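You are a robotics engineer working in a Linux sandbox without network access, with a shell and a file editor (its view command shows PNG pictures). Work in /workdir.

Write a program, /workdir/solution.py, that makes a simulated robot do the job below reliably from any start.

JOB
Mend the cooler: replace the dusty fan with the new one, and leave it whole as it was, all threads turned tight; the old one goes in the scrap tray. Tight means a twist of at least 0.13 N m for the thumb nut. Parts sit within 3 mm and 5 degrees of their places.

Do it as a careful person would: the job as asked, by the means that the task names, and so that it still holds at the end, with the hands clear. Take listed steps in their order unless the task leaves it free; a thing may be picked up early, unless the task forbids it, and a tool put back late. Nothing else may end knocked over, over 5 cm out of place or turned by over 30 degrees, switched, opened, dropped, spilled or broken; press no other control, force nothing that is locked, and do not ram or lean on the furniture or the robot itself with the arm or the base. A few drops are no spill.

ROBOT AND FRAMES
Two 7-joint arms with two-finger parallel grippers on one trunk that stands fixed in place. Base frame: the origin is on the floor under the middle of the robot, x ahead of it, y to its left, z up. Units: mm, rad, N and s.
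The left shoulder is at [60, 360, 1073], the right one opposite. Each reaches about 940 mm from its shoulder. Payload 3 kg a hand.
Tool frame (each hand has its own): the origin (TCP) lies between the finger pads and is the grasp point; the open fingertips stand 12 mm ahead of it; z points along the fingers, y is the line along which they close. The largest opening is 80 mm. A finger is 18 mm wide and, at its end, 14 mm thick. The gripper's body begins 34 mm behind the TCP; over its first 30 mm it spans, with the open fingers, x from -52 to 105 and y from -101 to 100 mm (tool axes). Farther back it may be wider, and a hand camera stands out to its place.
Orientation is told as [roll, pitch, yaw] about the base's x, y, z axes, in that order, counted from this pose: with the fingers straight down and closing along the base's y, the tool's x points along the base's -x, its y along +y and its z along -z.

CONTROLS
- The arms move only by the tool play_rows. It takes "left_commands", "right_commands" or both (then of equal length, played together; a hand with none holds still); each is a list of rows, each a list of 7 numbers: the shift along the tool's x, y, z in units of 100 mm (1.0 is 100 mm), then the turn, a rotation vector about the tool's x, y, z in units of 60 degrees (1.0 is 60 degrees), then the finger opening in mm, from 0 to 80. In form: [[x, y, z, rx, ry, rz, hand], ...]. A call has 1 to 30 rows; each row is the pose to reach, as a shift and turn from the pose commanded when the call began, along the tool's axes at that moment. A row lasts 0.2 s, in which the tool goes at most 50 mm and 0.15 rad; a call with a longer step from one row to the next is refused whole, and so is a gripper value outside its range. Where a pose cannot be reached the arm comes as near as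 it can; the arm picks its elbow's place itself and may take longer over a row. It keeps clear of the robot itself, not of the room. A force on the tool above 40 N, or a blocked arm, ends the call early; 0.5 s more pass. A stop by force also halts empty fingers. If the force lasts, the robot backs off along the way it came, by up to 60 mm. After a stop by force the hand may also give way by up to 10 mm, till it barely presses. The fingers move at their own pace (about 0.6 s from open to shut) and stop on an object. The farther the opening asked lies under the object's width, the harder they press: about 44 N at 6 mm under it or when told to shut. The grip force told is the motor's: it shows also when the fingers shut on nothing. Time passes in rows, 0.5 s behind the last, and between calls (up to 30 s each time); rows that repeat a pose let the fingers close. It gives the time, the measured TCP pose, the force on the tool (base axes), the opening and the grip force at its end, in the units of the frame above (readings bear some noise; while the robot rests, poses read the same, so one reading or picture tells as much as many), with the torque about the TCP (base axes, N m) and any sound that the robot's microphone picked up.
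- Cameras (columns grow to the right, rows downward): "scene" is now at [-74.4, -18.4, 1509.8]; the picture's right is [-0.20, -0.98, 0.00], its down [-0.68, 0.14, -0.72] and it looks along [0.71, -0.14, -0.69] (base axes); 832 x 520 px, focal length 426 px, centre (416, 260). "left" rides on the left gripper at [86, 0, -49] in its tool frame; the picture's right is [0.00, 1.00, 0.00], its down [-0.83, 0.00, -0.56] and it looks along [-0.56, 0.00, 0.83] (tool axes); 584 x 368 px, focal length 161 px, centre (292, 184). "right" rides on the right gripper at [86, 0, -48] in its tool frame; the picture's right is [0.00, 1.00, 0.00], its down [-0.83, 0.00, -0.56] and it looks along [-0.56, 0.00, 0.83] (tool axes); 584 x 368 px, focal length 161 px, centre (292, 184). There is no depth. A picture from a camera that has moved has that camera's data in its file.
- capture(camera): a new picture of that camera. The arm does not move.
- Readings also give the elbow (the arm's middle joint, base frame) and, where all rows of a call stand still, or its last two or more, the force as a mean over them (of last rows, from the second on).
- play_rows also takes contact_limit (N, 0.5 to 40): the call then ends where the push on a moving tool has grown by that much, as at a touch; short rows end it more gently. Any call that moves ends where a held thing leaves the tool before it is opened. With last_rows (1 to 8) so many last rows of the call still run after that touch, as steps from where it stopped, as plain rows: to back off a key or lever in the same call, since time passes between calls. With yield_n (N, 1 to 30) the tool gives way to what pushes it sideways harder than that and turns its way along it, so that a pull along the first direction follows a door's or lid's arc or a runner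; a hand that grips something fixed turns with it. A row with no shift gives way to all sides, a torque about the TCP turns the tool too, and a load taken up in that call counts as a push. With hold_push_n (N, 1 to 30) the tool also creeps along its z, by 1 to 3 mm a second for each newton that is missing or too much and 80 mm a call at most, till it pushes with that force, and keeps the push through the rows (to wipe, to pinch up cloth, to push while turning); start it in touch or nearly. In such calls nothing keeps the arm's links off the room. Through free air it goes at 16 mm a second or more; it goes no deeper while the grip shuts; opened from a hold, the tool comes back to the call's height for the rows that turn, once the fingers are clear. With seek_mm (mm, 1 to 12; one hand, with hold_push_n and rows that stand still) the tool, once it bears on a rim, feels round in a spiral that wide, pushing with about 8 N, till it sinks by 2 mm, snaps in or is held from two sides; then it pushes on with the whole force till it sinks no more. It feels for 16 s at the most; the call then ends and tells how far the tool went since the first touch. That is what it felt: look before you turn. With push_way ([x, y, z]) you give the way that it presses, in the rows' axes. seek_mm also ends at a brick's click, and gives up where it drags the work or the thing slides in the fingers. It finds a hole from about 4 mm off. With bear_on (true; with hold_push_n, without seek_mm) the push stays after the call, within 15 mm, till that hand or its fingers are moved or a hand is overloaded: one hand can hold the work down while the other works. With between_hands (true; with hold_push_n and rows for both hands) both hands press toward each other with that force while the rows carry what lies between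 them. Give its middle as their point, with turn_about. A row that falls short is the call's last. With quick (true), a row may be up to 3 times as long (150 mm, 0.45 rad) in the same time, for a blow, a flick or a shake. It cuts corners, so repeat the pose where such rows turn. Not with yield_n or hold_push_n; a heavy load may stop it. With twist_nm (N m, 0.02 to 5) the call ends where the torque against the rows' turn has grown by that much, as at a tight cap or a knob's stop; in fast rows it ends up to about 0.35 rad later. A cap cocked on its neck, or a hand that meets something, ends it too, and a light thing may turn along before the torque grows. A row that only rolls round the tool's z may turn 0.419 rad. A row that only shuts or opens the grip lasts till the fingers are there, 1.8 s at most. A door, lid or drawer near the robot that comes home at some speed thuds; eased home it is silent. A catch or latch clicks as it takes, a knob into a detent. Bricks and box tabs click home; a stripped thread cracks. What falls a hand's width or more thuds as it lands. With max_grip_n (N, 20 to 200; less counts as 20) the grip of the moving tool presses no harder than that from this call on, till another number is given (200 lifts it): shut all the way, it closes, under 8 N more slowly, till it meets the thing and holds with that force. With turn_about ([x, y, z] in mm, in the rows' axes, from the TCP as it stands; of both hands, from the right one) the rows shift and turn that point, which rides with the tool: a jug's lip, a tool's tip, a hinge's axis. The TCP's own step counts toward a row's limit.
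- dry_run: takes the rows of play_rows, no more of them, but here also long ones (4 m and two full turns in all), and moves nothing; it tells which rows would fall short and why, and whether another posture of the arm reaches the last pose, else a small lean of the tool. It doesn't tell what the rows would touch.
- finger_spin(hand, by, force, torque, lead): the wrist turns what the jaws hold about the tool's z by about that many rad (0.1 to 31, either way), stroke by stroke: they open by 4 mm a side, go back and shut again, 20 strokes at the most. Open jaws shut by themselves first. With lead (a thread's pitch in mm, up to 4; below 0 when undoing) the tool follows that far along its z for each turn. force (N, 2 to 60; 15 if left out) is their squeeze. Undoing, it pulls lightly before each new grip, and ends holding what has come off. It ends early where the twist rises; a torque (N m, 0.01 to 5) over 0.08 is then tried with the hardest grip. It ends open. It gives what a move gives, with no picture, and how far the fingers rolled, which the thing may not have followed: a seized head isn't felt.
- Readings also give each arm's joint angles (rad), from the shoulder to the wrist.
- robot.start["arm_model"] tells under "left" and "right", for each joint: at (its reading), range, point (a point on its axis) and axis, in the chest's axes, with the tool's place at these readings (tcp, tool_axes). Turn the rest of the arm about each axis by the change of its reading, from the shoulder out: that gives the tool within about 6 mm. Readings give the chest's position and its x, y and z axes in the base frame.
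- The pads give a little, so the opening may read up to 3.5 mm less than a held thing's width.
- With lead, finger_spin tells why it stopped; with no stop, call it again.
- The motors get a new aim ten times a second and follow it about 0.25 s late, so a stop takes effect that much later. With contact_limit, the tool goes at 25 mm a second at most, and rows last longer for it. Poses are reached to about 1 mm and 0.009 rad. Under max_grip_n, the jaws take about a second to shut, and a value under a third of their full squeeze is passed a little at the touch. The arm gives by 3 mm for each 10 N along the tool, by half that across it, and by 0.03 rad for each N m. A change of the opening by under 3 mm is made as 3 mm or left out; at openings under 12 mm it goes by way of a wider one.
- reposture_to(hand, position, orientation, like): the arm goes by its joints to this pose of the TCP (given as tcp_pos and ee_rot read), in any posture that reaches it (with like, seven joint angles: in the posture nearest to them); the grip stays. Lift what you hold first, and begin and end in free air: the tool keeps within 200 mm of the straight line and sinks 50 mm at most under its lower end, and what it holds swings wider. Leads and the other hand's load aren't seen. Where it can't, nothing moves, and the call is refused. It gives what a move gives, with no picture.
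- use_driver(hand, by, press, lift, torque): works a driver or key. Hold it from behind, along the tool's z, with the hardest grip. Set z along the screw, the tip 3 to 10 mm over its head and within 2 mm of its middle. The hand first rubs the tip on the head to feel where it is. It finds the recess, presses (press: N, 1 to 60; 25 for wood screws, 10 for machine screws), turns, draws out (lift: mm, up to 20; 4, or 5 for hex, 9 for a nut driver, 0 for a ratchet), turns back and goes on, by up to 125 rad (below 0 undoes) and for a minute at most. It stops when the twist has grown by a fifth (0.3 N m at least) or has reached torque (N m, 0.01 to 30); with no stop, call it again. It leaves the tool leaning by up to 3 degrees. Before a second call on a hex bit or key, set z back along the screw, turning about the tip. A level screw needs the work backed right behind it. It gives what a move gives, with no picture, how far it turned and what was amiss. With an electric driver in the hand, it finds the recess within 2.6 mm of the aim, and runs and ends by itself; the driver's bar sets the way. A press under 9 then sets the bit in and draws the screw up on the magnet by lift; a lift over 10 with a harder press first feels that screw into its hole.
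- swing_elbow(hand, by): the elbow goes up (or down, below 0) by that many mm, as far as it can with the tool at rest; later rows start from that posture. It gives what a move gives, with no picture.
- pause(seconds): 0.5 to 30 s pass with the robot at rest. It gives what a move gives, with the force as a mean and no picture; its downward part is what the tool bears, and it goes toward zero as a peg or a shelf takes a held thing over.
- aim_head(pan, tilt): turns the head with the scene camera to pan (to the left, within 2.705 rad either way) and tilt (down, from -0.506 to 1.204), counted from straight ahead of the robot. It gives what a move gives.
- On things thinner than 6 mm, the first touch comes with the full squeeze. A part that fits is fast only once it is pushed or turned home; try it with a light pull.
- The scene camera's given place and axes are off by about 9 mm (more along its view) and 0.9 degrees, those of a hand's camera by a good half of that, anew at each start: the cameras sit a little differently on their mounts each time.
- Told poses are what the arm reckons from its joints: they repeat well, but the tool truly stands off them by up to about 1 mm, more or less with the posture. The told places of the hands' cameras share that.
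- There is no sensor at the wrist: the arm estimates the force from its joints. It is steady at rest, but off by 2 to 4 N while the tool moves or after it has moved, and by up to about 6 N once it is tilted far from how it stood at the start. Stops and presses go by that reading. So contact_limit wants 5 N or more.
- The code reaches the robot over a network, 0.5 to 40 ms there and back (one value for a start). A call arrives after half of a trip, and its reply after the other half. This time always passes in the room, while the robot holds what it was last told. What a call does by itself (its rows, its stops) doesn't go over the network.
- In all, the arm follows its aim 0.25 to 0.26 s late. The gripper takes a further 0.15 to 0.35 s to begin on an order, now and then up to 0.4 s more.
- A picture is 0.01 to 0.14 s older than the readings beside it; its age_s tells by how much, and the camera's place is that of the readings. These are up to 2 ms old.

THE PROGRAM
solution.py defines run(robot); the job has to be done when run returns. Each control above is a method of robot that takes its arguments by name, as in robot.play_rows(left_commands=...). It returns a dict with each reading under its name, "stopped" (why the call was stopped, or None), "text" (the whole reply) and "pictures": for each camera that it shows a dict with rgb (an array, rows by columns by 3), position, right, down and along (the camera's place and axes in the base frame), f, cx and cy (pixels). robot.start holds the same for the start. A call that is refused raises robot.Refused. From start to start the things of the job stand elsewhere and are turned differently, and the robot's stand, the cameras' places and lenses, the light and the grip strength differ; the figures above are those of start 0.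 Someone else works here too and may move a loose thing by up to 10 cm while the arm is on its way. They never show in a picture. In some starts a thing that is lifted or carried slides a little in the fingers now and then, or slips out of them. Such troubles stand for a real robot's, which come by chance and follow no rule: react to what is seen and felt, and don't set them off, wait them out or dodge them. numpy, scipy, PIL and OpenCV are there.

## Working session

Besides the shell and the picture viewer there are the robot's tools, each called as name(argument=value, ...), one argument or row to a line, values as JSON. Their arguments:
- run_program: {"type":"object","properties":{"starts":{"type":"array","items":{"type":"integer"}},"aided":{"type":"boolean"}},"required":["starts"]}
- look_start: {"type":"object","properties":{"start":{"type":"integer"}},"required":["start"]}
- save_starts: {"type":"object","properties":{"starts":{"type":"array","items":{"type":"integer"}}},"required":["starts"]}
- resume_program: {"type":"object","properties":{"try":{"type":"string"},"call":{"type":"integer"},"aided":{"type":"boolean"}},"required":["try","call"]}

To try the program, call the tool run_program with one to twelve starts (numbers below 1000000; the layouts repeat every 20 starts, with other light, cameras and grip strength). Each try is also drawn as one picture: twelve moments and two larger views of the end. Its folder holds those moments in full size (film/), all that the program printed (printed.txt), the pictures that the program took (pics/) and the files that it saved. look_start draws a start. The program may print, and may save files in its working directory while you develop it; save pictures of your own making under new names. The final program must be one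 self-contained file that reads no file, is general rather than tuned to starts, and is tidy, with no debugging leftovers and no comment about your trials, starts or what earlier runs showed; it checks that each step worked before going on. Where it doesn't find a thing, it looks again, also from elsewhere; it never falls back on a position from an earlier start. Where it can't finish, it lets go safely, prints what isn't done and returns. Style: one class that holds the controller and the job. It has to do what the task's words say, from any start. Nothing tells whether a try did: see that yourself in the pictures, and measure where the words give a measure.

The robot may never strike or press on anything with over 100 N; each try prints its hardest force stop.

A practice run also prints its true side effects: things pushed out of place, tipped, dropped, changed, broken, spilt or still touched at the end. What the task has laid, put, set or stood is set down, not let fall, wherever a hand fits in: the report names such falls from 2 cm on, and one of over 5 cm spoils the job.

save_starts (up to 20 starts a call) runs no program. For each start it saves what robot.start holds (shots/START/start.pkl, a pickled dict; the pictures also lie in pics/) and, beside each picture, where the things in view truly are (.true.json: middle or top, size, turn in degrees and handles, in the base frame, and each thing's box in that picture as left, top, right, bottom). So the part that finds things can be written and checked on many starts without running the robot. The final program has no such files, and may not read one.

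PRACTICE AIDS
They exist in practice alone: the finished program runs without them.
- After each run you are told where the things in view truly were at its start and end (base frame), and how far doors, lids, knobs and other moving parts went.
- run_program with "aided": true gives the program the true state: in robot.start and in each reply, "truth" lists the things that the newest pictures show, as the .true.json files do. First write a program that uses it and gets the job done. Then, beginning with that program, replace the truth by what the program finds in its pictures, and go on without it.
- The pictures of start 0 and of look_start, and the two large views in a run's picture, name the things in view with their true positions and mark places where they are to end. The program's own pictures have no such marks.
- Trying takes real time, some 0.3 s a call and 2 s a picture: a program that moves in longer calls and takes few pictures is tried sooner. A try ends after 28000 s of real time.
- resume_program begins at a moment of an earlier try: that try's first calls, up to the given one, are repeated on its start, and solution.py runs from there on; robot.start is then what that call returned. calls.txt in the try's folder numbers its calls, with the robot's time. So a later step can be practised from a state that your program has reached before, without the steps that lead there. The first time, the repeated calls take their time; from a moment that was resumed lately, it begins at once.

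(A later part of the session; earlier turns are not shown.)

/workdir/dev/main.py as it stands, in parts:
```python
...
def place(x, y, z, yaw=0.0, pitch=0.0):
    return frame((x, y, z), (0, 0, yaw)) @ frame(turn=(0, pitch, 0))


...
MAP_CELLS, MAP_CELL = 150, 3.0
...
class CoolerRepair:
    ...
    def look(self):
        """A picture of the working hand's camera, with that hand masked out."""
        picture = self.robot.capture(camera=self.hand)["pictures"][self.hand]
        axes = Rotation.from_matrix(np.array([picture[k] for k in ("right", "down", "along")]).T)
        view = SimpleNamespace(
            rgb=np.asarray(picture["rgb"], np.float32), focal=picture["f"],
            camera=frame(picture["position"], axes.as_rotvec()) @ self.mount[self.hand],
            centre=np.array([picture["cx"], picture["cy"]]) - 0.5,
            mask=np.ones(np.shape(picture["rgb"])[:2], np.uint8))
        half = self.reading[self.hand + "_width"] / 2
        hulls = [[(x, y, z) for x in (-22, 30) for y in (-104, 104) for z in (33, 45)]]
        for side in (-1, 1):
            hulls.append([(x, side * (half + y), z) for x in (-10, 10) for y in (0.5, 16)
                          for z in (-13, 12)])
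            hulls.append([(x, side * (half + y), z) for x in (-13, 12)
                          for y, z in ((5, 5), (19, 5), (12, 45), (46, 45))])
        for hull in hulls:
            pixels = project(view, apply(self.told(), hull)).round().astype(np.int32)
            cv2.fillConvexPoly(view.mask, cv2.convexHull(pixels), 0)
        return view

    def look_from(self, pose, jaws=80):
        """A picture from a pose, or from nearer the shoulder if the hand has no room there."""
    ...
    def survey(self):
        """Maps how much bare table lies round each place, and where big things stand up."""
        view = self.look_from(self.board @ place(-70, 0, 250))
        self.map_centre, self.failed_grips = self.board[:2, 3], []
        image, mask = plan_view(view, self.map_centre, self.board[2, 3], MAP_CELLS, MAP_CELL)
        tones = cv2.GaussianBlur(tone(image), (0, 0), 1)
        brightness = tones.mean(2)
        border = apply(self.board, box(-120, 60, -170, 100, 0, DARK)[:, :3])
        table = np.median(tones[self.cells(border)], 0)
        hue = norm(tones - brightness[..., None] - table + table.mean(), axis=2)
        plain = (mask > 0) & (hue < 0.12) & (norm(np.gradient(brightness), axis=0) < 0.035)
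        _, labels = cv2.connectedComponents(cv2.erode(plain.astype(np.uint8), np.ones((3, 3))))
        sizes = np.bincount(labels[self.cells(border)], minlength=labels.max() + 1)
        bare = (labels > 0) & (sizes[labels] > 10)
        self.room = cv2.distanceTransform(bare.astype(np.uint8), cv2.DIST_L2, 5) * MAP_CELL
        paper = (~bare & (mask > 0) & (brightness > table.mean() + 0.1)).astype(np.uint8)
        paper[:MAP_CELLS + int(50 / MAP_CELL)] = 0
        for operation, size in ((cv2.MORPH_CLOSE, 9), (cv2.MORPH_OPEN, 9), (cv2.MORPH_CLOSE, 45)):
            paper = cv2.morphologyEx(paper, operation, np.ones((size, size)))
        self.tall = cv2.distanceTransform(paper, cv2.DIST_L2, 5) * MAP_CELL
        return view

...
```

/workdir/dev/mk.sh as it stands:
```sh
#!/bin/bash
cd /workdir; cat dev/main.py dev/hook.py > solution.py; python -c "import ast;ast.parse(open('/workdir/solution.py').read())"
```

View /workdir/v/a.png

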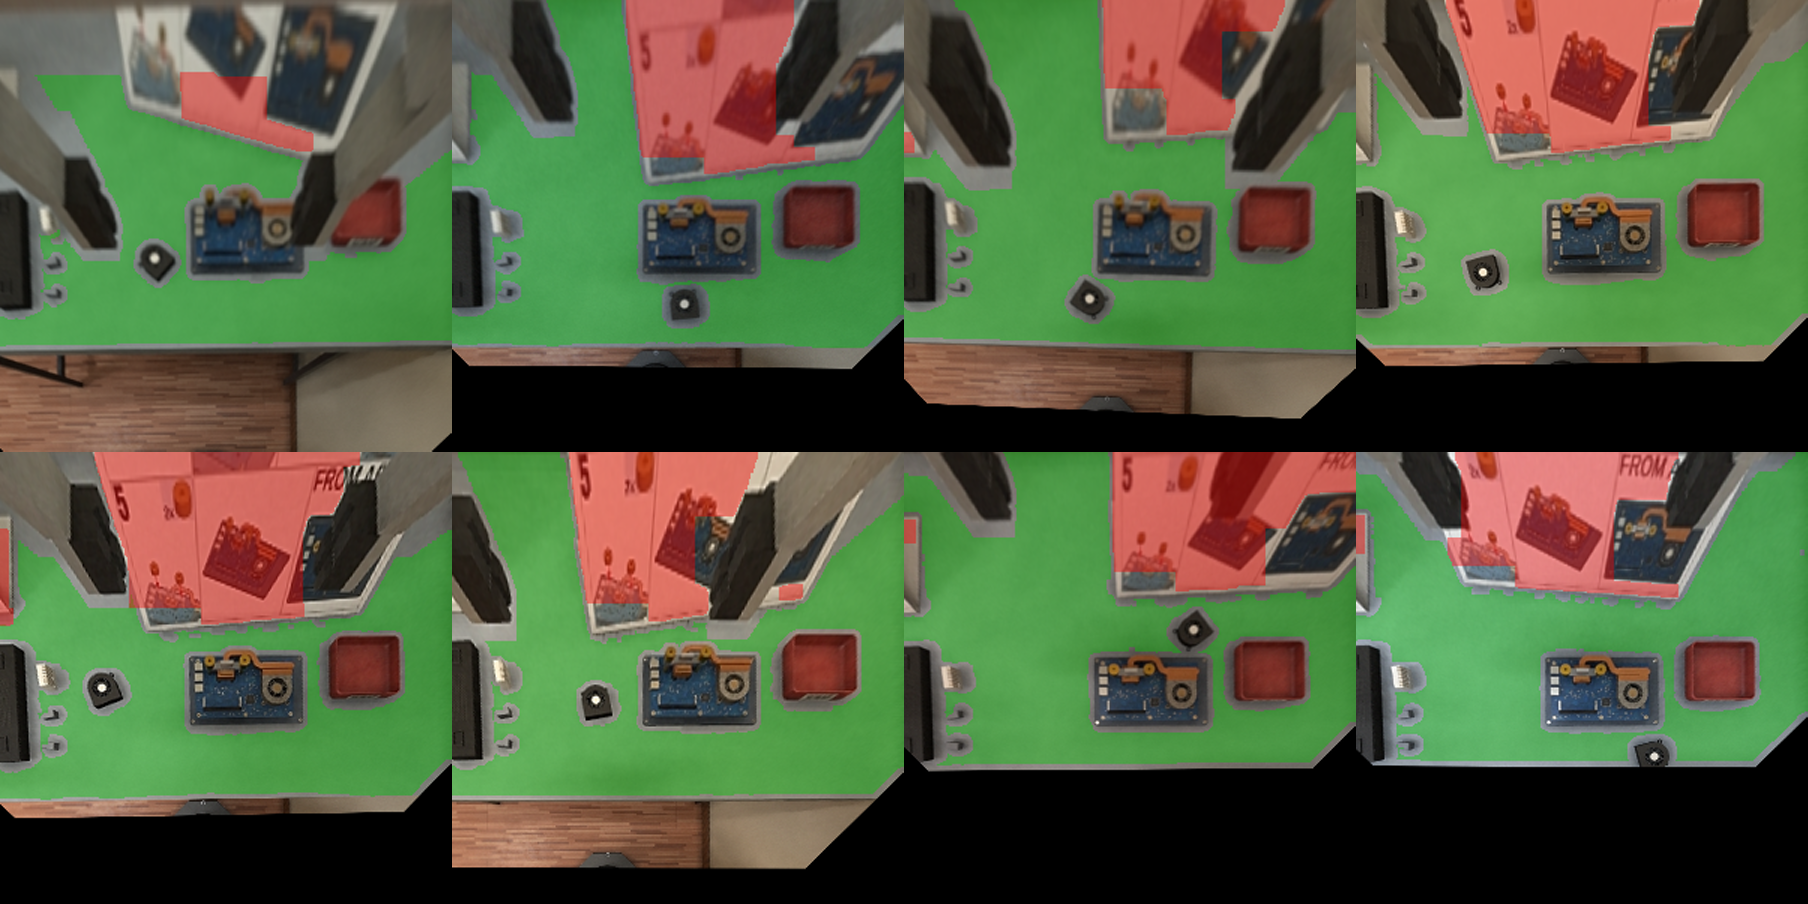

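```bash
cd /workdir; python - <<'E'
s=open('dev/main.py').read()
a=s.index("        paper = (~bare"); b=s.index("        return view\n\n    def cells")
s=s[:a]+'''        big = cv2.morphologyEx((~bare).astype(np.uint8), cv2.MORPH_OPEN, np.ones((15, 15)))
        big[:MAP_CELLS + int(70 / MAP_CELL)] = 0
        _, labels = cv2.connectedComponents(big)
        big *= np.isin(labels, labels[-1])
        self.tall = cv2.distanceTransform(big, cv2.DIST_L2, 5) * MAP_CELL
'''+s[b:]
s=s.replace("self.look_from(self.board @ place(-70, 0, 250))","self.look_from(self.board @ place(-60, 0, 260), 14)")
open('dev/main.py','w').write(s)
E
dev/mk.sh
```

```text
(no output)
```

run_program(
  starts=[1,0,2,13],
  aided=true,
)

```text
start 1: the program ran to its end; ended at 387 s after 168 calls; force stops 0; side effects: none; picture: runs/015_start1/film.png
truly, at the start (base frame, mm): new fan middle [463.0, 60.0, 746.0], turned -150.0 degrees; copper heat pipe middle [548.0, -131.0, 762.0], turned -90.0 degrees; clamp bar middle [540.0, -78.0, 777.0], turned -90.0 degrees; thumb nut middle [540.0, -48.0, 781.0], turned -90.0 degrees; thumb nut middle [540.0, -108.0, 781.0], turned -90.0 degrees; dusty fan middle [504.0, -172.0, 760.0], turned -90.0 degrees; scrap tray top [547.0, -345.0, 744.0], turned -90.0 degrees; scrap tray middle [547.0, -345.0, 751.0], turned -90.0 degrees; leaflet middle [766.0, -172.0, 873.0], turned -88.0 degrees; rubber foot middle [407.0, 265.0, 746.0], turned -95.0 degrees; rubber foot middle [467.0, 265.0, 746.0], turned -81.0 degrees; plug block middle [537.0, 265.0, 750.0], turned -82.0 degrees; battery cover middle [487.0, 345.0, 750.0], turned 2.0 degrees
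truly, at the end (base frame, mm): new fan middle [463.0, 60.0, 746.0], turned -150.0 degrees; copper heat pipe middle [368.0, -231.0, 748.0], turned -90.0 degrees; clamp bar middle [390.0, -17.0, 746.0], turned -90.0 degrees; thumb nut middle [560.0, 32.0, 746.0], turned 77.0 degrees; thumb nut middle [380.0, -108.0, 746.0], turned 38.0 degrees; dusty fan middle [548.0, -326.0, 750.0], turned -89.0 degrees; scrap tray top [549.0, -339.0, 744.0], turned -90.0 degrees; battery cover middle [487.0, 345.0, 750.0], turned 2.0 degrees; battery cell middle [395.0, 450.0, 753.0], turned -180.0 degrees; rubber foot middle [407.0, 265.0, 746.0], turned -95.0 degrees; rubber foot middle [467.0, 265.0, 746.0], turned -81.0 degrees; scrap tray middle [549.0, -339.0, 751.0], turned -90.0 degrees; plug block middle [537.0, 265.0, 750.0], turned -82.0 degrees; protection board middle [442.0, 550.0, 753.0], turned -90.0 degrees; cell holder middle [403.0, 550.0, 745.0], turned -90.0 degrees
Stopped: row 1 steps farther than a row can; nothing moved. Not done: put the dusty fan in the scrap tray; fit the new fan; fit the heat pipe; fit the clamp bar; tighten the right thumb nut; tighten the left thumb nut; check the whole.

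start 0: the program ran to its end; ended at 978 s after 461 calls; force stops 0; side effects: none; picture: runs/015_start0/film.png
truly, at the start (base frame, mm): new fan middle [717.0, 61.0, 746.0], turned 139.0 degrees; copper heat pipe middle [798.0, -131.0, 762.0], turned -90.0 degrees; clamp bar middle [790.0, -78.0, 777.0], turned -90.0 degrees; thumb nut middle [790.0, -48.0, 781.0], turned -90.0 degrees; thumb nut middle [790.0, -108.0, 781.0], turned -90.0 degrees; dusty fan middle [754.0, -172.0, 760.0], turned -90.0 degrees; scrap tray top [797.0, -345.0, 744.0], turned -90.0 degrees; rubber foot middle [657.0, 265.0, 746.0], turned -95.0 degrees; rubber foot middle [717.0, 265.0, 746.0], turned -81.0 degrees; plug block middle [787.0, 265.0, 750.0], turned -82.0 degrees; scrap tray middle [797.0, -345.0, 751.0], turned -90.0 degrees; battery cover middle [737.0, 345.0, 750.0], turned 2.0 degrees; battery cell middle [645.0, 450.0, 753.0], turned -180.0 degrees
truly, at the end (base frame, mm): new fan middle [754.0, -172.0, 760.0], turned -90.0 degrees; copper heat pipe middle [798.0, -130.0, 762.0], turned -90.0 degrees; clamp bar middle [790.0, -77.0, 777.0], turned -90.0 degrees; thumb nut middle [790.0, -48.0, 781.0], turned -179.0 degrees; thumb nut middle [790.0, -108.0, 781.0], turned 37.0 degrees; dusty fan middle [799.0, -345.0, 750.0], turned -90.0 degrees; scrap tray top [797.0, -345.0, 744.0], turned -90.0 degrees; battery cell middle [645.0, 450.0, 753.0], turned -180.0 degrees; rubber foot middle [657.0, 265.0, 746.0], turned -95.0 degrees
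Stopped: the new fan is out of its place. Not done: check the whole.

start 2: the program ran to its end; ended at 1201 s after 736 calls; force stops 0; side effects: none; picture: runs/015_start2/film.png
truly, at the start (base frame, mm): new fan middle [432.0, -89.0, 746.0], turned 96.0 degrees; copper heat pipe middle [598.0, -131.0, 762.0], turned -90.0 degrees; clamp bar middle [590.0, -78.0, 777.0], turned -90.0 degrees; thumb nut middle [590.0, -48.0, 781.0], turned -90.0 degrees; thumb nut middle [590.0, -108.0, 781.0], turned -90.0 degrees; dusty fan middle [554.0, -172.0, 760.0], turned -90.0 degrees; scrap tray top [597.0, -345.0, 744.0], turned -90.0 degrees; scrap tray middle [597.0, -345.0, 751.0], turned -90.0 degrees; plug block middle [587.0, 265.0, 750.0], turned -82.0 degrees; rubber foot middle [517.0, 265.0, 746.0], turned -81.0 degrees; leaflet middle [794.0, -213.0, 873.0], turned -83.0 degrees; rubber foot middle [457.0, 265.0, 746.0], turned -95.0 degrees; battery cover middle [537.0, 345.0, 750.0], turned 2.0 degrees
truly, at the end (base frame, mm): new fan middle [554.0, -171.0, 760.0], turned -90.0 degrees; copper heat pipe middle [599.0, -130.0, 762.0], turned -90.0 degrees; clamp bar middle [589.0, -77.0, 777.0], turned -90.0 degrees; thumb nut middle [590.0, -48.0, 781.0], turned -158.0 degrees; thumb nut middle [590.0, -108.0, 781.0], turned -101.0 degrees; dusty fan middle [598.0, -346.0, 750.0], turned -89.0 degrees; scrap tray top [597.0, -345.0, 744.0], turned -90.0 degrees; battery cell middle [445.0, 450.0, 753.0], turned -180.0 degrees; rubber foot middle [457.0, 265.0, 746.0], turned -95.0 degrees; battery cover middle [537.0, 345.0, 750.0], turned 2.0 degrees; rubber foot middle [517.0, 265.0, 746.0], turned -81.0 degrees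; scrap tray middle [597.0, -345.0, 751.0], turned -90.0 degrees; protection board middle [492.0, 550.0, 753.0], turned -90.0 degrees; plug block middle [587.0, 265.0, 750.0], turned -82.0 degrees; cell holder middle [453.0, 550.0, 745.0], turned -90.0 degrees
Stopped: the new fan is out of its place. Not done: check the whole.

start 13: the program ran to its end; ended at 1134 s after 674 calls; force stops 0; side effects: none; picture: runs/015_start13/film.png
truly, at the start (base frame, mm): new fan middle [580.0, -202.0, 746.0], turned -143.0 degrees; copper heat pipe middle [498.0, -131.0, 762.0], turned -90.0 degrees; clamp bar middle [490.0, -78.0, 777.0], turned -90.0 degrees; thumb nut middle [490.0, -48.0, 781.0], turned -90.0 degrees; thumb nut middle [490.0, -108.0, 781.0], turned -90.0 degrees; dusty fan middle [454.0, -172.0, 760.0], turned -90.0 degrees; scrap tray top [497.0, -345.0, 744.0], turned -90.0 degrees; plug block middle [487.0, 265.0, 750.0], turned -82.0 degrees; scrap tray middle [497.0, -345.0, 751.0], turned -90.0 degrees; rubber foot middle [417.0, 265.0, 746.0], turned -81.0 degrees; battery cover middle [437.0, 345.0, 750.0], turned 2.0 degrees; rubber foot middle [357.0, 265.0, 746.0], turned -95.0 degrees; leaflet middle [755.0, -259.0, 873.0], turned -87.0 degrees
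truly, at the end (base frame, mm): new fan middle [454.0, -172.0, 760.0], turned -90.0 degrees; copper heat pipe middle [498.0, -131.0, 762.0], turned -90.0 degrees; clamp bar middle [491.0, -78.0, 777.0], turned -90.0 degrees; thumb nut middle [490.0, -48.0, 781.0], turned 66.0 degrees; thumb nut middle [490.0, -108.0, 781.0], turned -158.0 degrees; dusty fan middle [497.0, -346.0, 750.0], turned -90.0 degrees; scrap tray top [497.0, -345.0, 744.0], turned -90.0 degrees; battery cover middle [437.0, 345.0, 750.0], turned 2.0 degrees; battery cell middle [345.0, 450.0, 753.0], turned -180.0 degrees; rubber foot middle [417.0, 265.0, 746.0], turned -81.0 degrees; scrap tray middle [497.0, -345.0, 751.0], turned -90.0 degrees; rubber foot middle [357.0, 265.0, 746.0], turned -95.0 degrees; plug block middle [487.0, 265.0, 750.0], turned -82.0 degrees; protection board middle [392.0, 550.0, 753.0], turned -90.0 degrees; cell holder middle [353.0, 550.0, 745.0], turned -90.0 degrees; leaflet middle [755.0, -259.0, 873.0], turned -87.0 degrees
Stopped: the left thumb nut is out of its place. Not done: check the whole.
```

```bash
cd /workdir; cat runs/015_start1/log.txt | cut -c1-220
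```

```text
 > find_board t=3
   fit [1] (540.8 -75.4 -2.8 | -0.3 -0.1 0.2) q 0.79
   fit [1] (527.1 -70.2 1.7 | 1.7 -2.2 8.7) q 0.44
 < find_board  (array([540.85, -75.38, 740.  ]), np.float64(0.0032383962278842754))
 > calibrate t=7
   fit [2] (1.8 -6.7 -8.5 | -1.5 -3.4 1.9) q 0.36
   fit [2] (0.2 0.4 -2.2 | -0.4 0.2 -0.1) q 0.73
   fit [2] (-8.6 11.5 9.1 | 1.9 1.5 1.6) q 0.33
   fit [3] (-0.2 0.1 -3.5 | -0.6 -0.3 -0.2) q 0.76
   fit [3] (0.1 0.5 -2.1 | -0.1 -1.4 -0.0) q 0.60
   fit [3] (-14.7 -20.7 8.9 | 0.2 0.1 -2.9) q 0.26
   fit [4] (-0.1 0.5 -3.7 | -0.8 -0.1 -0.2) q 0.80
   fit [4] (-0.2 0.7 -3.4 | -0.5 -0.1 -0.1) q 0.85
   fit [4] (-30.2 -11.8 7.0 | 2.0 0.6 0.0) q 0.26
   fit [5] (-1.8 -4.2 -7.1 | -1.6 2.0 -1.9) q 0.40
   fit [5] (-3.6 -2.3 -2.6 | -0.1 -0.4 -0.1) q 0.81
   fit [5] (-8.2 -16.8 9.7 | 2.1 1.2 -1.6) q 0.27
   fit [6] (-3.9 -2.8 -2.1 | -0.0 -0.2 0.0) q 0.80
   fit [6] (-3.9 -2.8 -2.1 | 0.0 -0.2 0.0) q 0.80
   fit [6] (-9.3 1.5 10.0 | 5.2 0.9 2.0) q 0.42
   fit [7] (0.5 -5.8 -2.2 | 0.2 0.1 0.0) q 0.89
   fit [7] (0.5 -5.8 -2.2 | 0.2 0.1 0.0) q 0.89
   fit [7] (0.5 -2.4 8.3 | 3.3 -0.8 0.6) q 0.54
   fit [8] (-2.2 -7.2 -5.6 | -0.6 0.4 0.1) q 0.57
   fit [8] (-1.1 -5.9 -2.7 | 0.3 0.1 -0.1) q 0.84
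   fit [8] (0.3 -12.6 8.5 | 0.9 2.3 0.0) q 0.20
   fit [9] (-3.8 -2.4 -2.6 | 0.0 -0.2 -0.1) q 0.81
   fit [9] (-3.8 -2.3 -2.6 | 0.0 -0.2 -0.1) q 0.81
   fit [9] (-5.3 -28.2 10.1 | 0.0 -2.8 -3.1) q 0.32
 < calibrate  (array([540.41, -78.28, 741.21]), np.float64(-0.0019), array([-3.87,  1.8 , -3.54]), array([0.07, 0.36, 0.7 ]))
 > hunt scrap tray view t=35
   fit [10] (7.0 -267.7 -0.2 | 0.1 0.2 -0.1) q 0.82
   fit [10] (1.3 -248.5 -0.1 | -0.0 -0.0 -89.6) q 0.31
   fit [10] (7.1 -283.1 -0.2 | -0.0 0.3 0.4) q 0.39
   fit [10] (-3.3 -253.1 13.7 | 0.7 0.1 0.6) q 0.48
   fit [10] (-3.7 -229.4 13.9 | -0.0 0.1 0.4) q 0.31
   fit [10] (-3.3 -258.2 13.8 | 0.3 0.2 0.2) q 0.46
 < hunt  ('(7.0 -267.7 -0.2 | 0.1 0.2 -0.1)', [([6.6, -266.7, 9.8], 0.0, 0)])
 > hunt new fan view t=35
   fit [10] (-77.7 138.3 -0.0 | -0.1 -0.0 -60.1) q 0.97
   fit [10] (218.7 -298.9 -0.0 | -0.0 0.0 -88.9) q 0.51
   fit [10] (-17.3 -42.1 0.0 | -0.0 -0.0 30.5) q 0.44
   fit [10] (-80.9 132.5 13.8 | -0.1 -0.0 -57.9) q 0.62
   fit [10] (202.1 -290.4 14.0 | 0.0 -0.0 -121.4) q 0.47
   fit [10] (5.2 49.3 14.0 | -0.1 -0.0 -102.9) q 0.47
 < hunt  ('(-77.7 138.3 -0.0 | -0.1 -0.0 -60.1)', [([-77.4, 138.3, 4.8], -60.0, 0)])
 > take_off left thumb nut t=35
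   > locate left thumb nut t=38
     fit [12, 13] (-0.3 30.2 33.9 | 0.0 0.0 0.0) q 0.70
     fit [12, 13] (-0.3 30.2 33.9 | 0.0 0.0 0.0) q 0.70
   < locate  ('(-0.3 30.2 33.9 | 0.0 0.0 0.0)', [([-0.4, 30.3, 39.8], 0.0, 0), ([-0.4, -29.7, 39.8], 0.0, 0)])
   > pick left thumb nut t=43
     > reach_for left thumb nut -0.60 t=43
     < reach_for True ('right', '(-0.3 30.4 47.9 | 0.1 0.1 55.7)')
     > turn_nut left thumb nut 1 37 t=48
     > check_hold left thumb nut t=157
       fit [14] (-0.4 29.8 38.3 | -0.1 0.1 -0.2) q 0.71
     < check_hold True (16.7, 44.2, '(-0.2 30.1 38.3 | -0.1 0.1 -0.2)')
   < pick True 
   > lay_aside left thumb nut t=159
     > free_spot left thumb nut [0] t=159
     < free_spot (19.8 110.0 0.0 | 0.0 0.0 -0.2) 
     > set_down left thumb nut (19.8 110.0 0.0 | 0.0 0.0 -0.2) t=159
       > feel_down (19.8 110.3 14.1 | 0.0 0.0 89.8) 8 t=161
       < feel_down -0.20 ('(19.8 110.4 13.9 | 0.2 0.1 89.8)', [-0.3, 0.5, 1.5], 16.7)
     < set_down True 
   > locate left thumb nut t=167
     fit [15, 16] (19.8 109.9 -0.3 | 0.1 0.0 -0.2) q 0.70
     fit [15, 16] (19.8 109.9 -0.2 | 0.1 0.0 0.0) q 0.68
   < locate  ('(19.8 109.9 -0.3 | 0.1 0.0 -0.2)', [([19.6, 110.3, 4.8], 167.0, 0), ([-0.4, -29.7, 39.8], 0.0, 0)])
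 > take_off right thumb nut t=170
   > locate right thumb nut t=174
     fit [18, 19] (0.0 -30.1 34.5 | 0.1 0.0 0.0) q 0.62
     fit [18, 19] (0.0 -30.1 34.5 | 0.1 0.0 0.0) q 0.62
   < locate  ('(0.0 -30.1 34.5 | 0.1 0.0 0.0)', [([19.6, 110.3, 4.8], 167.0, 0), ([-0.4, -29.7, 39.8], 0.0, 0)])
   > pick right thumb nut t=179
     > reach_for right thumb nut -0.60 t=179
     < reach_for True ('right', '(-0.1 -30.1 49.2 | -0.1 -0.5 55.5)')
     > turn_nut right thumb nut 1 32 t=186
     > check_hold right thumb nut t=280
       fit [20] (-0.3 -29.1 38.3 | 0.3 -0.3 0.0) q 0.75
     < check_hold True (16.8, 44.0, '(-0.3 -30.0 38.3 | 0.3 -0.3 0.0)')
   < pick True 
   > lay_aside right thumb nut t=282
     > free_spot right thumb nut [0] t=282
     < free_spot (-159.9 -30.3 0.0 | 0.0 0.0 -0.1) 
     > set_down right thumb nut (-159.9 -30.3 0.0 | 0.0 0.0 -0.1) t=282
       > feel_down (-159.9 -30.2 15.2 | 0.0 0.0 89.9) 8 t=285
       < feel_down -0.50 ('(-160.2 -30.7 14.7 | -0.3 -0.2 90.0)', [0.5, -0.7, 0.8], 16.7)
     < set_down True 
   > locate right thumb nut t=290
     fit [21, 22] (-160.2 -30.1 -0.4 | 0.1 0.0 0.0) q 0.70
     fit [21, 22] (-160.2 -30.1 -0.4 | 0.1 0.0 0.0) q 0.70
   < locate  ('(-160.2 -30.1 -0.4 | 0.1 0.0 0.0)', [([19.6, 110.3, 4.8], 167.0, 0), ([-160.4, -29.7, 4.8], 128.0, 0)])
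 > take_off clamp bar t=294
   > locate clamp bar t=298
     fit [24, 25] (-0.1 -0.9 31.3 | 0.0 0.0 0.0) q 0.55
     fit [24, 25] (-0.1 -0.9 31.2 | 0.0 0.0 0.0) q 0.56
   < locate  ('(-0.1 -0.9 31.2 | 0.0 0.0 0.0)', [([-0.4, 0.3, 35.8], 0.0, 0)])
   > pick clamp bar t=302
     > reach_for clamp bar -0.00 t=302
     < reach_for True ('right', '(-0.2 -0.8 48.7 | 0.0 0.2 90.0)')
     > check_hold clamp bar t=309
       fit [26] (-0.1 -1.5 31.2 | -0.2 -0.0 -0.1) q 0.64
     < check_hold True (4.8, 43.6, '(-0.2 -1.0 31.2 | -0.2 0.0 0.0)')
   < pick True 
   > lay_aside clamp bar t=311
     > free_spot clamp bar [0] t=311
     < free_spot (-150.1 59.7 0.0 | 0.0 0.0 0.0) 
     > set_down clamp bar (-150.1 59.7 0.0 | 0.0 0.0 0.0) t=311
       > feel_down (-150.1 59.8 17.6 | 0.0 0.0 90.0) 8 t=314
       < feel_down 1.04 ('(-150.1 60.0 18.6 | -0.1 -0.2 90.1)', [0.4, -0.1, 0.8], 4.8)
     < set_down True 
   > locate clamp bar t=319
     fit [27, 28] (-150.3 60.9 -0.1 | 0.2 0.0 -0.0) q 0.70
     fit [27, 28] (-150.3 60.9 -0.1 | 0.2 0.0 -0.0) q 0.70
   < locate  ('(-150.3 60.9 -0.1 | 0.2 0.0 -0.0)', [([-150.4, 61.3, 4.8], 0.0, 0)])
 > take_off heat pipe t=322
   > locate heat pipe t=326
     fit [30, 31] (0.5 -0.0 14.9 | 1.3 -0.6 -0.4) q 0.83
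     fit [30, 31] (0.5 -0.0 14.8 | 1.3 -0.6 -0.3) q 0.83
   < locate  ('(0.5 -0.0 14.9 | 1.3 -0.6 -0.4)', [([7.6, -52.7, 20.8], 0.0, 0)])
   > pick heat pipe t=331
     > reach_for heat pipe -0.00 t=331
     < reach_for True ('right', '(27.0 -27.0 35.6 | 0.1 -1.2 89.7)')
     > check_hold heat pipe t=339
       fit [32] (1.5 -0.2 15.2 | 1.2 0.2 -0.9) q 0.64
     < check_hold True (8.3, 44.2, '(0.2 -0.1 15.2 | 1.2 0.2 -0.3)')
   < pick True 
   > lay_aside heat pipe t=340
     > free_spot heat pipe [0] t=340
     < free_spot (-179.8 -100.3 0.0 | 0.0 0.0 -0.3) 
     > set_down heat pipe (-179.8 -100.3 0.0 | 0.0 0.0 -0.3) t=340
       > feel_down (-153.1 -126.9 21.1 | 0.0 0.0 89.7) 8 t=344
       < feel_down -0.71 ('(-152.6 -127.5 20.4 | 0.2 0.0 89.7)', [0.8, 1.1, 0.6], 8.3)
     < set_down True 
   > locate heat pipe t=350
     fit [33, 34] (-178.9 -100.8 -1.5 | -0.7 -1.4 -0.6) q 0.87
     fit [33, 34] (-178.9 -100.8 -1.5 | -0.7 -1.4 -0.6) q 0.85
   < locate  ('(-178.9 -100.8 -1.5 | -0.7 -1.4 -0.6)', [([-172.4, -152.7, 6.8], 0.0, 1)])
 > scrap dusty fan t=353
   > locate scrap tray t=356
     fit [36, 37] (7.6 -267.9 -0.2 | 0.0 0.1 0.2) q 0.83
     fit [36, 37] (7.6 -267.9 -0.2 | 0.0 0.1 0.2) q 0.83
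   < locate  ('(7.6 -267.9 -0.2 | 0.0 0.1 0.2)', [([6.6, -266.7, 9.8], 0.0, 0)])
   > locate dusty fan t=360
     fit [38, 39] (-35.9 -94.3 14.0 | 0.0 -0.3 -0.1) q 0.99
     fit [38, 39] (-35.9 -94.3 14.0 | 0.0 -0.3 -0.1) q 0.99
   < locate  ('(-35.9 -94.3 14.0 | 0.0 -0.3 -0.1)', [([-36.4, -93.7, 18.8], 0.0, 0)])
   > pick dusty fan t=364
     > reach_for dusty fan -0.00 t=364
     < reach_for True ('right', '(-27.7 -93.9 30.1 | 0.0 -0.5 -0.4)')
     > check_hold dusty fan t=371
       fit [40] (-35.9 -94.4 14.0 | -0.0 -0.6 0.3) q 0.83
     < check_hold True (53.1, 44.0, '(-35.8 -93.8 14.0 | -0.0 -0.6 -0.4)')
   < pick True 
   > set_down dusty fan (7.6 -267.9 3.8 | 0.0 0.1 0.2) t=373
     !! call 160 stopped in row 13 (right hand): the arm was blocked (forearm on something outside); the commanded pose is now the measured one
     > feel_down (15.9 -267.9 19.8 | 0.0 0.1 0.2) 8 t=376
       !! call 161 stopped in row 1 (right hand): the arm was blocked (forearm on something outside); the commanded pose is now the measured one
     < feel_down 27.01 ('(14.7 -250.4 46.8 | -0.1 -0.4 0.6)', [0.4, -0.6, 1.7], 53.1)
   < set_down False 
   > lay_aside dusty fan t=378
     > free_spot dusty fan [0] t=378
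     < free_spot (-129.5 -290.2 0.0 | 0.0 0.0 0.6) 
     > set_down dusty fan (-129.5 -290.2 0.0 | 0.0 0.0 0.6) t=378
       !! call 162 stopped in row 3 (right hand): the arm was blocked (forearm on something outside); the commanded pose is now the measured one
       > feel_down (-121.2 -290.2 16.0 | 0.0 0.0 0.6) 8 t=378
 > withdraw t=378
   > feel_down (12.7 -249.7 16.1 | -0.2 -0.3 0.8) inf t=378
     !! call 163 stopped in row 14 (right hand): the arm was blocked (forearm on something outside); the commanded pose is now the measured one
   < feel_down 17.12 ('(15.8 -249.8 33.2 | 0.2 -0.6 0.9)', [-1.4, 1.2, 1.6], 53.1)
 END t 387.2 cpu 9.909172976999999 calls 167 pics 41
```

View /workdir/runs/015_start1/film.png

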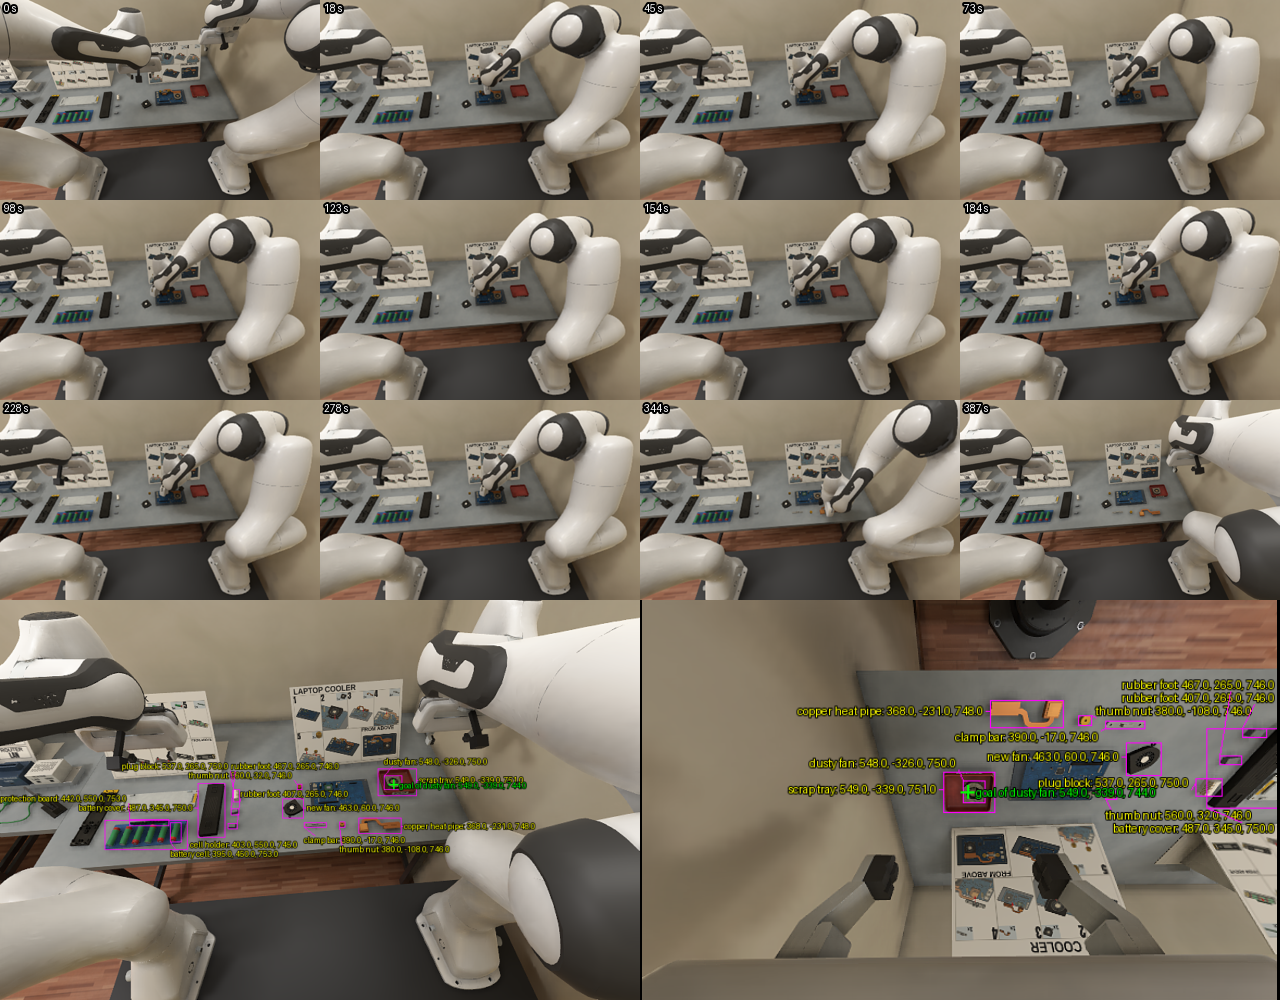

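```bash
cd /workdir; tail -12 runs/015_start1/calls.txt | cut -c1-400; for s in 0 2 13; do echo == $s; grep -n '!!' runs/015_start$s/log.txt | cut -c1-250 | head -20; done
```

```text
156 369.7 s play_rows
157 371.4 s play_rows
158 371.4 s capture
159 373.1 s play_rows
160 376.2 s play_rows
161 377.5 s play_rows
162 378.5 s play_rows
163 382.1 s play_rows
164 383.1 s play_rows
165 384.2 s play_rows
166 385.1 s play_rows
167 387.2 s play_rows
== 0
== 2
== 13
```

```bash
cd /workdir; for s in 0; do echo == $s; sed -n '/> scrap dusty/,$p' runs/015_start$s/log.txt | grep -v -e '> feel_down' -e '> reach_for' -e '> check_hold' -e '> locate' -e 'free_spot' | cut -c1-200; done
```

```text
== 0
 > scrap dusty fan t=363
     fit [36, 37] (7.1 -267.6 -0.4 | 0.1 0.3 0.1) q 0.85
     fit [36, 37] (7.1 -267.6 -0.4 | 0.1 0.3 0.1) q 0.85
   < locate  ('(7.1 -267.6 -0.4 | 0.1 0.3 0.1)', [([7.0, -267.4, 10.6], 0.0, 0)])
     fit [38, 39] (-36.5 -93.9 14.1 | 0.0 0.1 0.1) q 0.96
     fit [38, 39] (-36.5 -93.9 14.1 | 0.0 0.1 0.1) q 0.96
   < locate  ('(-36.5 -93.9 14.1 | 0.0 0.1 0.1)', [([-36.0, -94.4, 19.6], 0.0, 0)])
   > pick dusty fan t=374
     < reach_for True ('right', '(-28.6 -93.5 29.0 | -0.0 0.4 -0.0)')
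       fit [40] (-36.5 -93.9 14.1 | -0.1 0.1 0.0) q 0.87
     < check_hold True (53.0, 44.0, '(-36.5 -93.5 14.1 | -0.1 0.1 -0.0)')
   < pick True 
   > set_down dusty fan (7.1 -267.6 3.6 | 0.1 0.3 0.1) t=384
     < feel_down 0.53 ('(16.2 -267.7 19.2 | -0.1 0.1 0.1)', [-0.6, 0.0, 1.4], 53.0)
   < set_down True 
     fit [41, 42] (6.9 -267.8 -0.0 | -0.1 0.4 0.3) q 0.81
     fit [41, 42] (6.9 -267.8 -0.0 | -0.1 0.4 0.2) q 0.80
   < locate  ('(6.9 -267.8 -0.0 | -0.1 0.4 0.3)', [([7.0, -267.4, 10.6], 0.0, 0)])
     fit [43, 44] (8.8 -267.6 3.7 | 0.0 -0.2 -0.0) q 0.94
     fit [43, 44] (8.8 -267.6 3.7 | 0.0 -0.2 -0.0) q 0.94
   < locate  ('(8.8 -267.6 3.7 | 0.0 -0.2 -0.0)', [([9.0, -267.4, 9.6], 0.0, 0)])
 > put_on new fan t=399
     fit [46, 47] (-72.4 139.4 -1.2 | -0.0 -0.2 -131.3) q 0.97
     fit [46, 47] (-72.4 139.4 -1.2 | -0.0 -0.2 -131.3) q 0.97
   < locate  ('(-72.4 139.4 -1.2 | -0.0 -0.2 -131.3)', [([-73.0, 138.6, 5.6], 229.0, 0)])
   > pick new fan t=406
     < reach_for True ('right', '(-77.8 133.3 14.1 | 0.0 0.2 48.8)')
       fit [48] (-72.2 139.8 -1.2 | 0.1 -0.2 -131.3) q 0.93
     < check_hold True (53.0, 44.1, '(-72.4 139.4 -1.2 | 0.1 -0.2 -131.2)')
   < pick True 
   > insert new fan t=415
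     < feel_down -1.07 ('(-28.2 -94.2 28.1 | -0.1 0.0 -179.9)', [0.1, 1.2, 1.6], 53.0)
   < insert True 
     fit [49, 50] (-35.4 -94.1 13.7 | 0.0 0.2 0.8) q 0.46
     fit [49, 50] (-35.4 -94.1 13.7 | -0.0 0.2 0.9) q 0.44
   < locate  ('(-35.4 -94.1 13.7 | 0.0 0.2 0.8)', [([-35.0, -94.4, 19.6], 0.0, 0)])
 > put_on heat pipe t=437
     fit [52, 53] (-139.5 -201.2 -1.1 | -0.4 -1.0 0.5) q 0.85
     fit [52, 53] (-139.5 -201.2 -1.1 | -0.4 -1.0 0.5) q 0.85
   < locate  ('(-139.5 -201.2 -1.1 | -0.4 -1.0 0.5)', [([-131.0, -254.4, 7.6], 1.0, 1)])
   > pick heat pipe t=444
     < reach_for True ('right', '(-112.7 -226.9 20.5 | 0.2 0.5 90.5)')
       fit [54] (-138.4 -201.1 -0.7 | -0.5 0.2 0.0) q 0.68
     < check_hold True (8.4, 44.3, '(-139.7 -201.3 -0.7 | -0.5 0.2 0.5)')
   < pick True 
   > insert heat pipe t=454
     < feel_down 0.37 ('(27.1 -26.1 35.4 | -0.2 0.1 90.0)', [0.2, -0.1, -0.1], 8.4)
   < insert True 
     fit [55, 56] (-0.3 0.4 15.1 | 0.9 0.2 -0.0) q 0.78
     fit [55, 56] (-0.3 0.4 15.1 | 0.9 0.2 -0.0) q 0.78
   < locate  ('(-0.3 0.4 15.1 | 0.9 0.2 -0.0)', [([8.0, -52.4, 21.6], 0.0, 0)])
 > put_on clamp bar t=469
     fit [58, 59] (-150.7 -118.8 0.5 | 0.2 0.0 0.0) q 0.56
     fit [58, 59] (-150.7 -118.8 0.5 | 0.2 0.0 0.0) q 0.56
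   < locate  ('(-150.7 -118.8 0.5 | 0.2 0.0 0.0)', [([-151.0, -118.4, 5.6], 0.0, 0)])
   > pick clamp bar t=478
     < reach_for True ('right', '(-150.3 -118.8 17.7 | -0.1 -0.3 90.0)')
       fit [60] (-149.8 -119.0 0.5 | 0.3 -0.1 -0.2) q 0.90
     < check_hold True (5.0, 44.0, '(-150.2 -118.8 0.5 | 0.3 -0.1 -0.0)')
   < pick True 
   > insert clamp bar t=487
     < feel_down 0.78 ('(0.3 0.2 48.1 | 0.1 -0.3 90.0)', [0.6, 1.0, 2.0], 5.0)
   < insert True 
     fit [61, 62] (0.5 -1.2 31.8 | 0.1 0.0 0.3) q 0.41
     fit [61, 62] (3.2 9.6 34.3 | -0.0 -0.0 10.3) q 0.18
   < locate  ('(0.5 -1.2 31.8 | 0.1 0.0 0.3)', [([1.0, 0.6, 36.6], 0.0, 0)])
   > pick clamp bar t=502
     < reach_for True ('right', '(0.4 -2.0 48.8 | 0.2 0.2 90.1)')
       fit [63] (0.6 -1.4 31.8 | 0.3 0.1 0.3) q 0.48
     < check_hold True (4.8, 44.2, '(0.7 -1.1 31.8 | 0.3 0.1 0.0)')
   < pick True 
   > insert clamp bar t=511
     < feel_down 13.74 ('(0.5 -0.9 62.1 | -0.1 -0.3 90.0)', [0.1, 0.5, 0.7], 4.8)
     < feel_down 13.84 ('(1.9 -0.7 62.2 | -0.1 -0.2 90.1)', [-0.5, 1.0, 0.5], 4.8)
     < feel_down 13.94 ('(2.0 1.3 62.3 | 0.0 0.0 90.2)', [-0.8, 0.8, 0.8], 4.8)
     < feel_down 13.84 ('(0.1 0.5 62.2 | -0.1 0.0 90.2)', [0.0, 0.0, 1.6], 4.8)
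     < feel_down 13.94 ('(-0.5 -0.1 62.3 | -0.1 0.1 90.3)', [0.8, -0.1, 1.4], 4.8)
     < feel_down 1.74 ('(0.3 -2.0 50.1 | 0.1 0.0 90.0)', [-1.2, 0.1, 1.1], 4.8)
   < insert True 
     fit [64, 65] (-0.6 -0.8 31.7 | 0.1 0.0 -0.1) q 0.48
     fit [64, 65] (-4.3 -0.4 34.8 | 0.1 -0.0 7.5) q 0.22
   < locate  ('(-0.6 -0.8 31.7 | 0.1 0.0 -0.1)', [([-1.0, 0.6, 36.6], 0.0, 0)])
   > pick clamp bar t=550
     < reach_for True ('right', '(-0.3 -1.1 48.8 | 0.2 0.0 90.0)')
       fit [66] (-0.2 -1.3 31.7 | 0.0 0.1 0.0) q 0.54
     < check_hold True (4.8, 44.1, '(-0.2 -0.9 31.7 | 0.0 0.1 -0.0)')
   < pick True 
   > insert clamp bar t=557
     < feel_down 1.67 ('(0.2 -0.8 49.1 | -0.3 0.1 90.0)', [-0.3, -2.6, 2.4], 4.8)
   < insert True 
     fit [67, 68] (0.1 -0.6 31.5 | 0.2 0.0 -0.0) q 0.46
     fit [67, 68] (2.7 10.5 32.8 | -0.2 -0.0 10.4) q 0.26
   < locate  ('(0.1 -0.6 31.5 | 0.2 0.0 -0.0)', [([0.0, 0.6, 36.6], 0.0, 0)])
 > screw_on right thumb nut t=569
   > put_on right thumb nut t=569
       fit [70, 71] (-159.4 -30.7 -0.1 | 0.1 0.0 0.0) q 0.65
       fit [70, 71] (-159.4 -30.7 -0.1 | 0.1 0.0 0.0) q 0.65
     < locate  ('(-159.4 -30.7 -0.1 | 0.1 0.0 0.0)', [([-160.0, 30.6, 5.6], -62.0, 0), ([-159.0, -30.4, 5.6], 153.0, 0)])
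     > pick right thumb nut t=578
       < reach_for True ('right', '(-159.2 -30.9 14.4 | 0.2 -0.1 90.0)')
         fit [72] (-159.4 -30.6 -0.1 | 0.1 0.2 -0.0) q 0.71
       < check_hold True (17.0, 43.8, '(-159.2 -30.7 -0.1 | 0.1 0.2 -0.0)')
     < pick True 
     > insert right thumb nut t=587
       < feel_down 0.29 ('(-0.0 -30.2 53.1 | -0.1 -0.1 90.0)', [0.7, 1.1, 2.1], 17.0)
     < insert True 
       fit [73, 74] (0.0 -30.2 38.4 | 0.1 0.1 -0.0) q 0.68
       fit [73, 74] (0.0 -30.2 38.4 | 0.1 0.1 0.0) q 0.68
     < locate  ('(0.0 -30.2 38.4 | 0.1 0.1 -0.0)', [([-160.0, 30.6, 5.6], -62.0, 0), ([0.0, -30.4, 44.6], 153.0, 0)])
   < reach_for True ('right', '(0.6 -30.9 52.3 | 0.2 -0.1 124.3)')
   > tighten right thumb nut t=604
     > turn_nut right thumb nut -1 29 t=604
     spin 0.18 None [0.005, 0.0, 0.969] 28.0 ['fingers rolled: 1.204']
     spin 0.18 None [0.002, -0.004, 0.97] 28.0 ['fingers rolled: 1.204']
     spin 0.18 the twist at the wrist rose to the torque asked for [0.0, -0.002, 1.939] 28.0 ['fingers rolled: 0.192']
   < tighten True 
     fit [75, 76] (-0.2 -29.6 32.8 | 0.1 0.0 -0.0) q 0.57
     fit [75, 76] (-0.2 -29.6 32.8 | 0.1 0.0 0.0) q 0.57
   < locate  ('(-0.2 -29.6 32.8 | 0.1 0.0 -0.0)', [([-160.0, 30.6, 5.6], -62.0, 0), ([0.0, -30.4, 40.6], 127.0, 0)])
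 > screw_on left thumb nut t=727
   > put_on left thumb nut t=727
       fit [78, 79] (-160.0 30.3 0.1 | 0.1 0.0 0.0) q 0.55
       fit [78, 79] (-160.0 30.3 0.1 | 0.1 0.0 0.0) q 0.55
     < locate  ('(-160.0 30.3 0.1 | 0.1 0.0 0.0)', [([-160.0, 30.6, 5.6], -62.0, 0), ([0.0, -30.4, 40.6], 127.0, 0)])
     > pick left thumb nut t=736
       < reach_for True ('right', '(-160.1 30.7 14.6 | -0.2 0.2 90.0)')
         fit [80] (-159.8 30.5 0.1 | -0.2 -0.1 -0.0) q 0.68
       < check_hold True (17.0, 44.0, '(-160.0 30.3 0.1 | -0.2 -0.1 -0.0)')
     < pick True 
     > insert left thumb nut t=745
       < feel_down 0.26 ('(0.0 30.0 53.0 | -0.2 0.2 90.1)', [0.7, 0.5, 0.4], 17.0)
     < insert True 
       fit [81, 82] (0.0 30.5 37.4 | 0.1 0.0 0.1) q 0.65
       fit [81, 82] (0.0 30.5 37.4 | 0.1 0.0 0.0) q 0.65
     < locate  ('(0.0 30.5 37.4 | 0.1 0.0 0.1)', [([0.0, 29.6, 44.6], -62.0, 0), ([0.0, -30.4, 40.6], 127.0, 0)])
   < reach_for True ('right', '(0.0 31.1 51.7 | -0.3 0.1 124.6)')
   > tighten left thumb nut t=765
     > turn_nut left thumb nut -1 21 t=765
     spin 0.18 None [-0.002, 0.002, 0.972] 28.0 ['fingers rolled: 1.204']
     spin 0.18 None [0.004, 0.0, 0.971] 28.0 ['fingers rolled: 1.204']
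     spin 0.18 None [-0.002, 0.001, 0.972] 28.2 ['fingers rolled: 1.204']
     spin 0.18 None [-0.002, -0.001, 0.974] 28.2 ['fingers rolled: 1.204']
     spin 0.18 None [0.002, -0.007, 0.972] 28.0 ['fingers rolled: 1.204']
     spin 0.18 None [0.002, 0.0, 0.971] 28.0 ['fingers rolled: 1.204']
     spin 0.18 None [0.003, 0.003, 0.976] 28.2 ['fingers rolled: 1.204']
     spin 0.18 None [-0.005, 0.0, 0.974] 28.0 ['fingers rolled: 1.204']
     spin 0.18 None [0.007, -0.002, 0.97] 28.0 ['fingers rolled: 1.204']
     spin 0.18 None [-0.004, -0.001, 0.972] 28.2 ['fingers rolled: 1.204']
     spin 0.18 None [0.007, -0.002, 0.972] 28.0 ['fingers rolled: 1.204']
     spin 0.18 the twist at the wrist rose to the torque asked for [0.0, 0.003, 1.838] 28.0 ['fingers rolled: 0.035']
   < tighten True 
     fit [83, 84] (-0.2 30.3 33.5 | 0.1 0.0 0.1) q 0.62
     fit [83, 84] (-0.2 30.3 33.5 | 0.1 0.0 0.0) q 0.62
   < locate  ('(-0.2 30.3 33.5 | 0.1 0.0 0.1)', [([0.0, 29.6, 40.6], -89.0, 0), ([0.0, -30.4, 40.6], 127.0, 0)])
 > inspect t=954
     fit [85, 86] (-0.1 30.2 33.6 | 0.1 0.0 0.1) q 0.65
     fit [85, 86] (-0.1 30.2 33.6 | 0.1 0.0 0.0) q 0.65
   < locate  ('(-0.1 30.2 33.6 | 0.1 0.0 0.1)', [([0.0, 29.6, 40.6], -89.0, 0), ([0.0, -30.4, 40.6], 127.0, 0)])
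     fit [87, 88] (-0.1 -30.1 34.1 | 0.1 0.0 -0.0) q 0.60
     fit [87, 88] (-0.1 -30.1 34.1 | 0.1 0.0 0.0) q 0.60
   < locate  ('(-0.1 -30.1 34.1 | 0.1 0.0 -0.0)', [([0.0, 29.6, 40.6], -89.0, 0), ([0.0, -30.4, 40.6], 127.0, 0)])
     fit [89, 90] (-0.2 0.4 15.1 | 0.7 0.3 -0.0) q 0.73
     fit [89, 90] (-0.2 0.4 15.1 | 0.7 0.3 -0.0) q 0.73
   < locate  ('(-0.2 0.4 15.1 | 0.7 0.3 -0.0)', [([8.0, -52.4, 21.6], 0.0, 0)])
     fit [91, 92] (-35.6 -94.1 13.6 | -0.0 0.2 -0.1) q 0.39
     fit [91, 92] (-43.1 -96.4 14.9 | -0.0 0.1 -0.4) q 0.27
     fit [91, 92] (-37.2 -93.8 12.7 | 1.0 8.8 1.5) q 0.38
     fit [91, 92] (-37.2 -93.8 12.7 | 1.0 8.8 1.4) q 0.38
     > hunt new fan view t=968
       fit [91] (-33.1 -93.0 0.1 | -0.0 -0.1 95.4) q 0.28
       fit [91] (-32.6 -101.8 -0.1 | -0.0 -0.0 -114.3) q 0.22
       fit [91] (20.9 -8.8 -0.1 | 0.0 -0.1 -156.6) q 0.22
       fit [91] (-35.8 -94.1 13.9 | -0.1 0.0 -102.5) q 0.41
       fit [91] (6.6 -14.2 14.0 | -0.0 0.0 110.1) q 0.22
       fit [91] (28.9 -234.0 14.0 | -0.0 -0.0 91.0) q 0.23
     < hunt  ('(-35.8 -94.1 13.9 | -0.1 0.0 -102.5)', [([-36.0, -94.4, 19.6], 0.0, 0)])
     fit [93, 94] (-36.0 -94.1 13.8 | -0.0 -0.1 -102.9) q 0.41
     fit [93, 94] (-36.0 -94.1 13.8 | -0.1 -0.1 -101.9) q 0.43
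   < locate  ('(-36.0 -94.1 13.8 | -0.1 -0.1 -101.9)', [([-36.0, -94.4, 19.6], 0.0, 0)])
 > withdraw t=974
 END t 977.8 cpu 13.710174707999998 calls 461 pics 95
```

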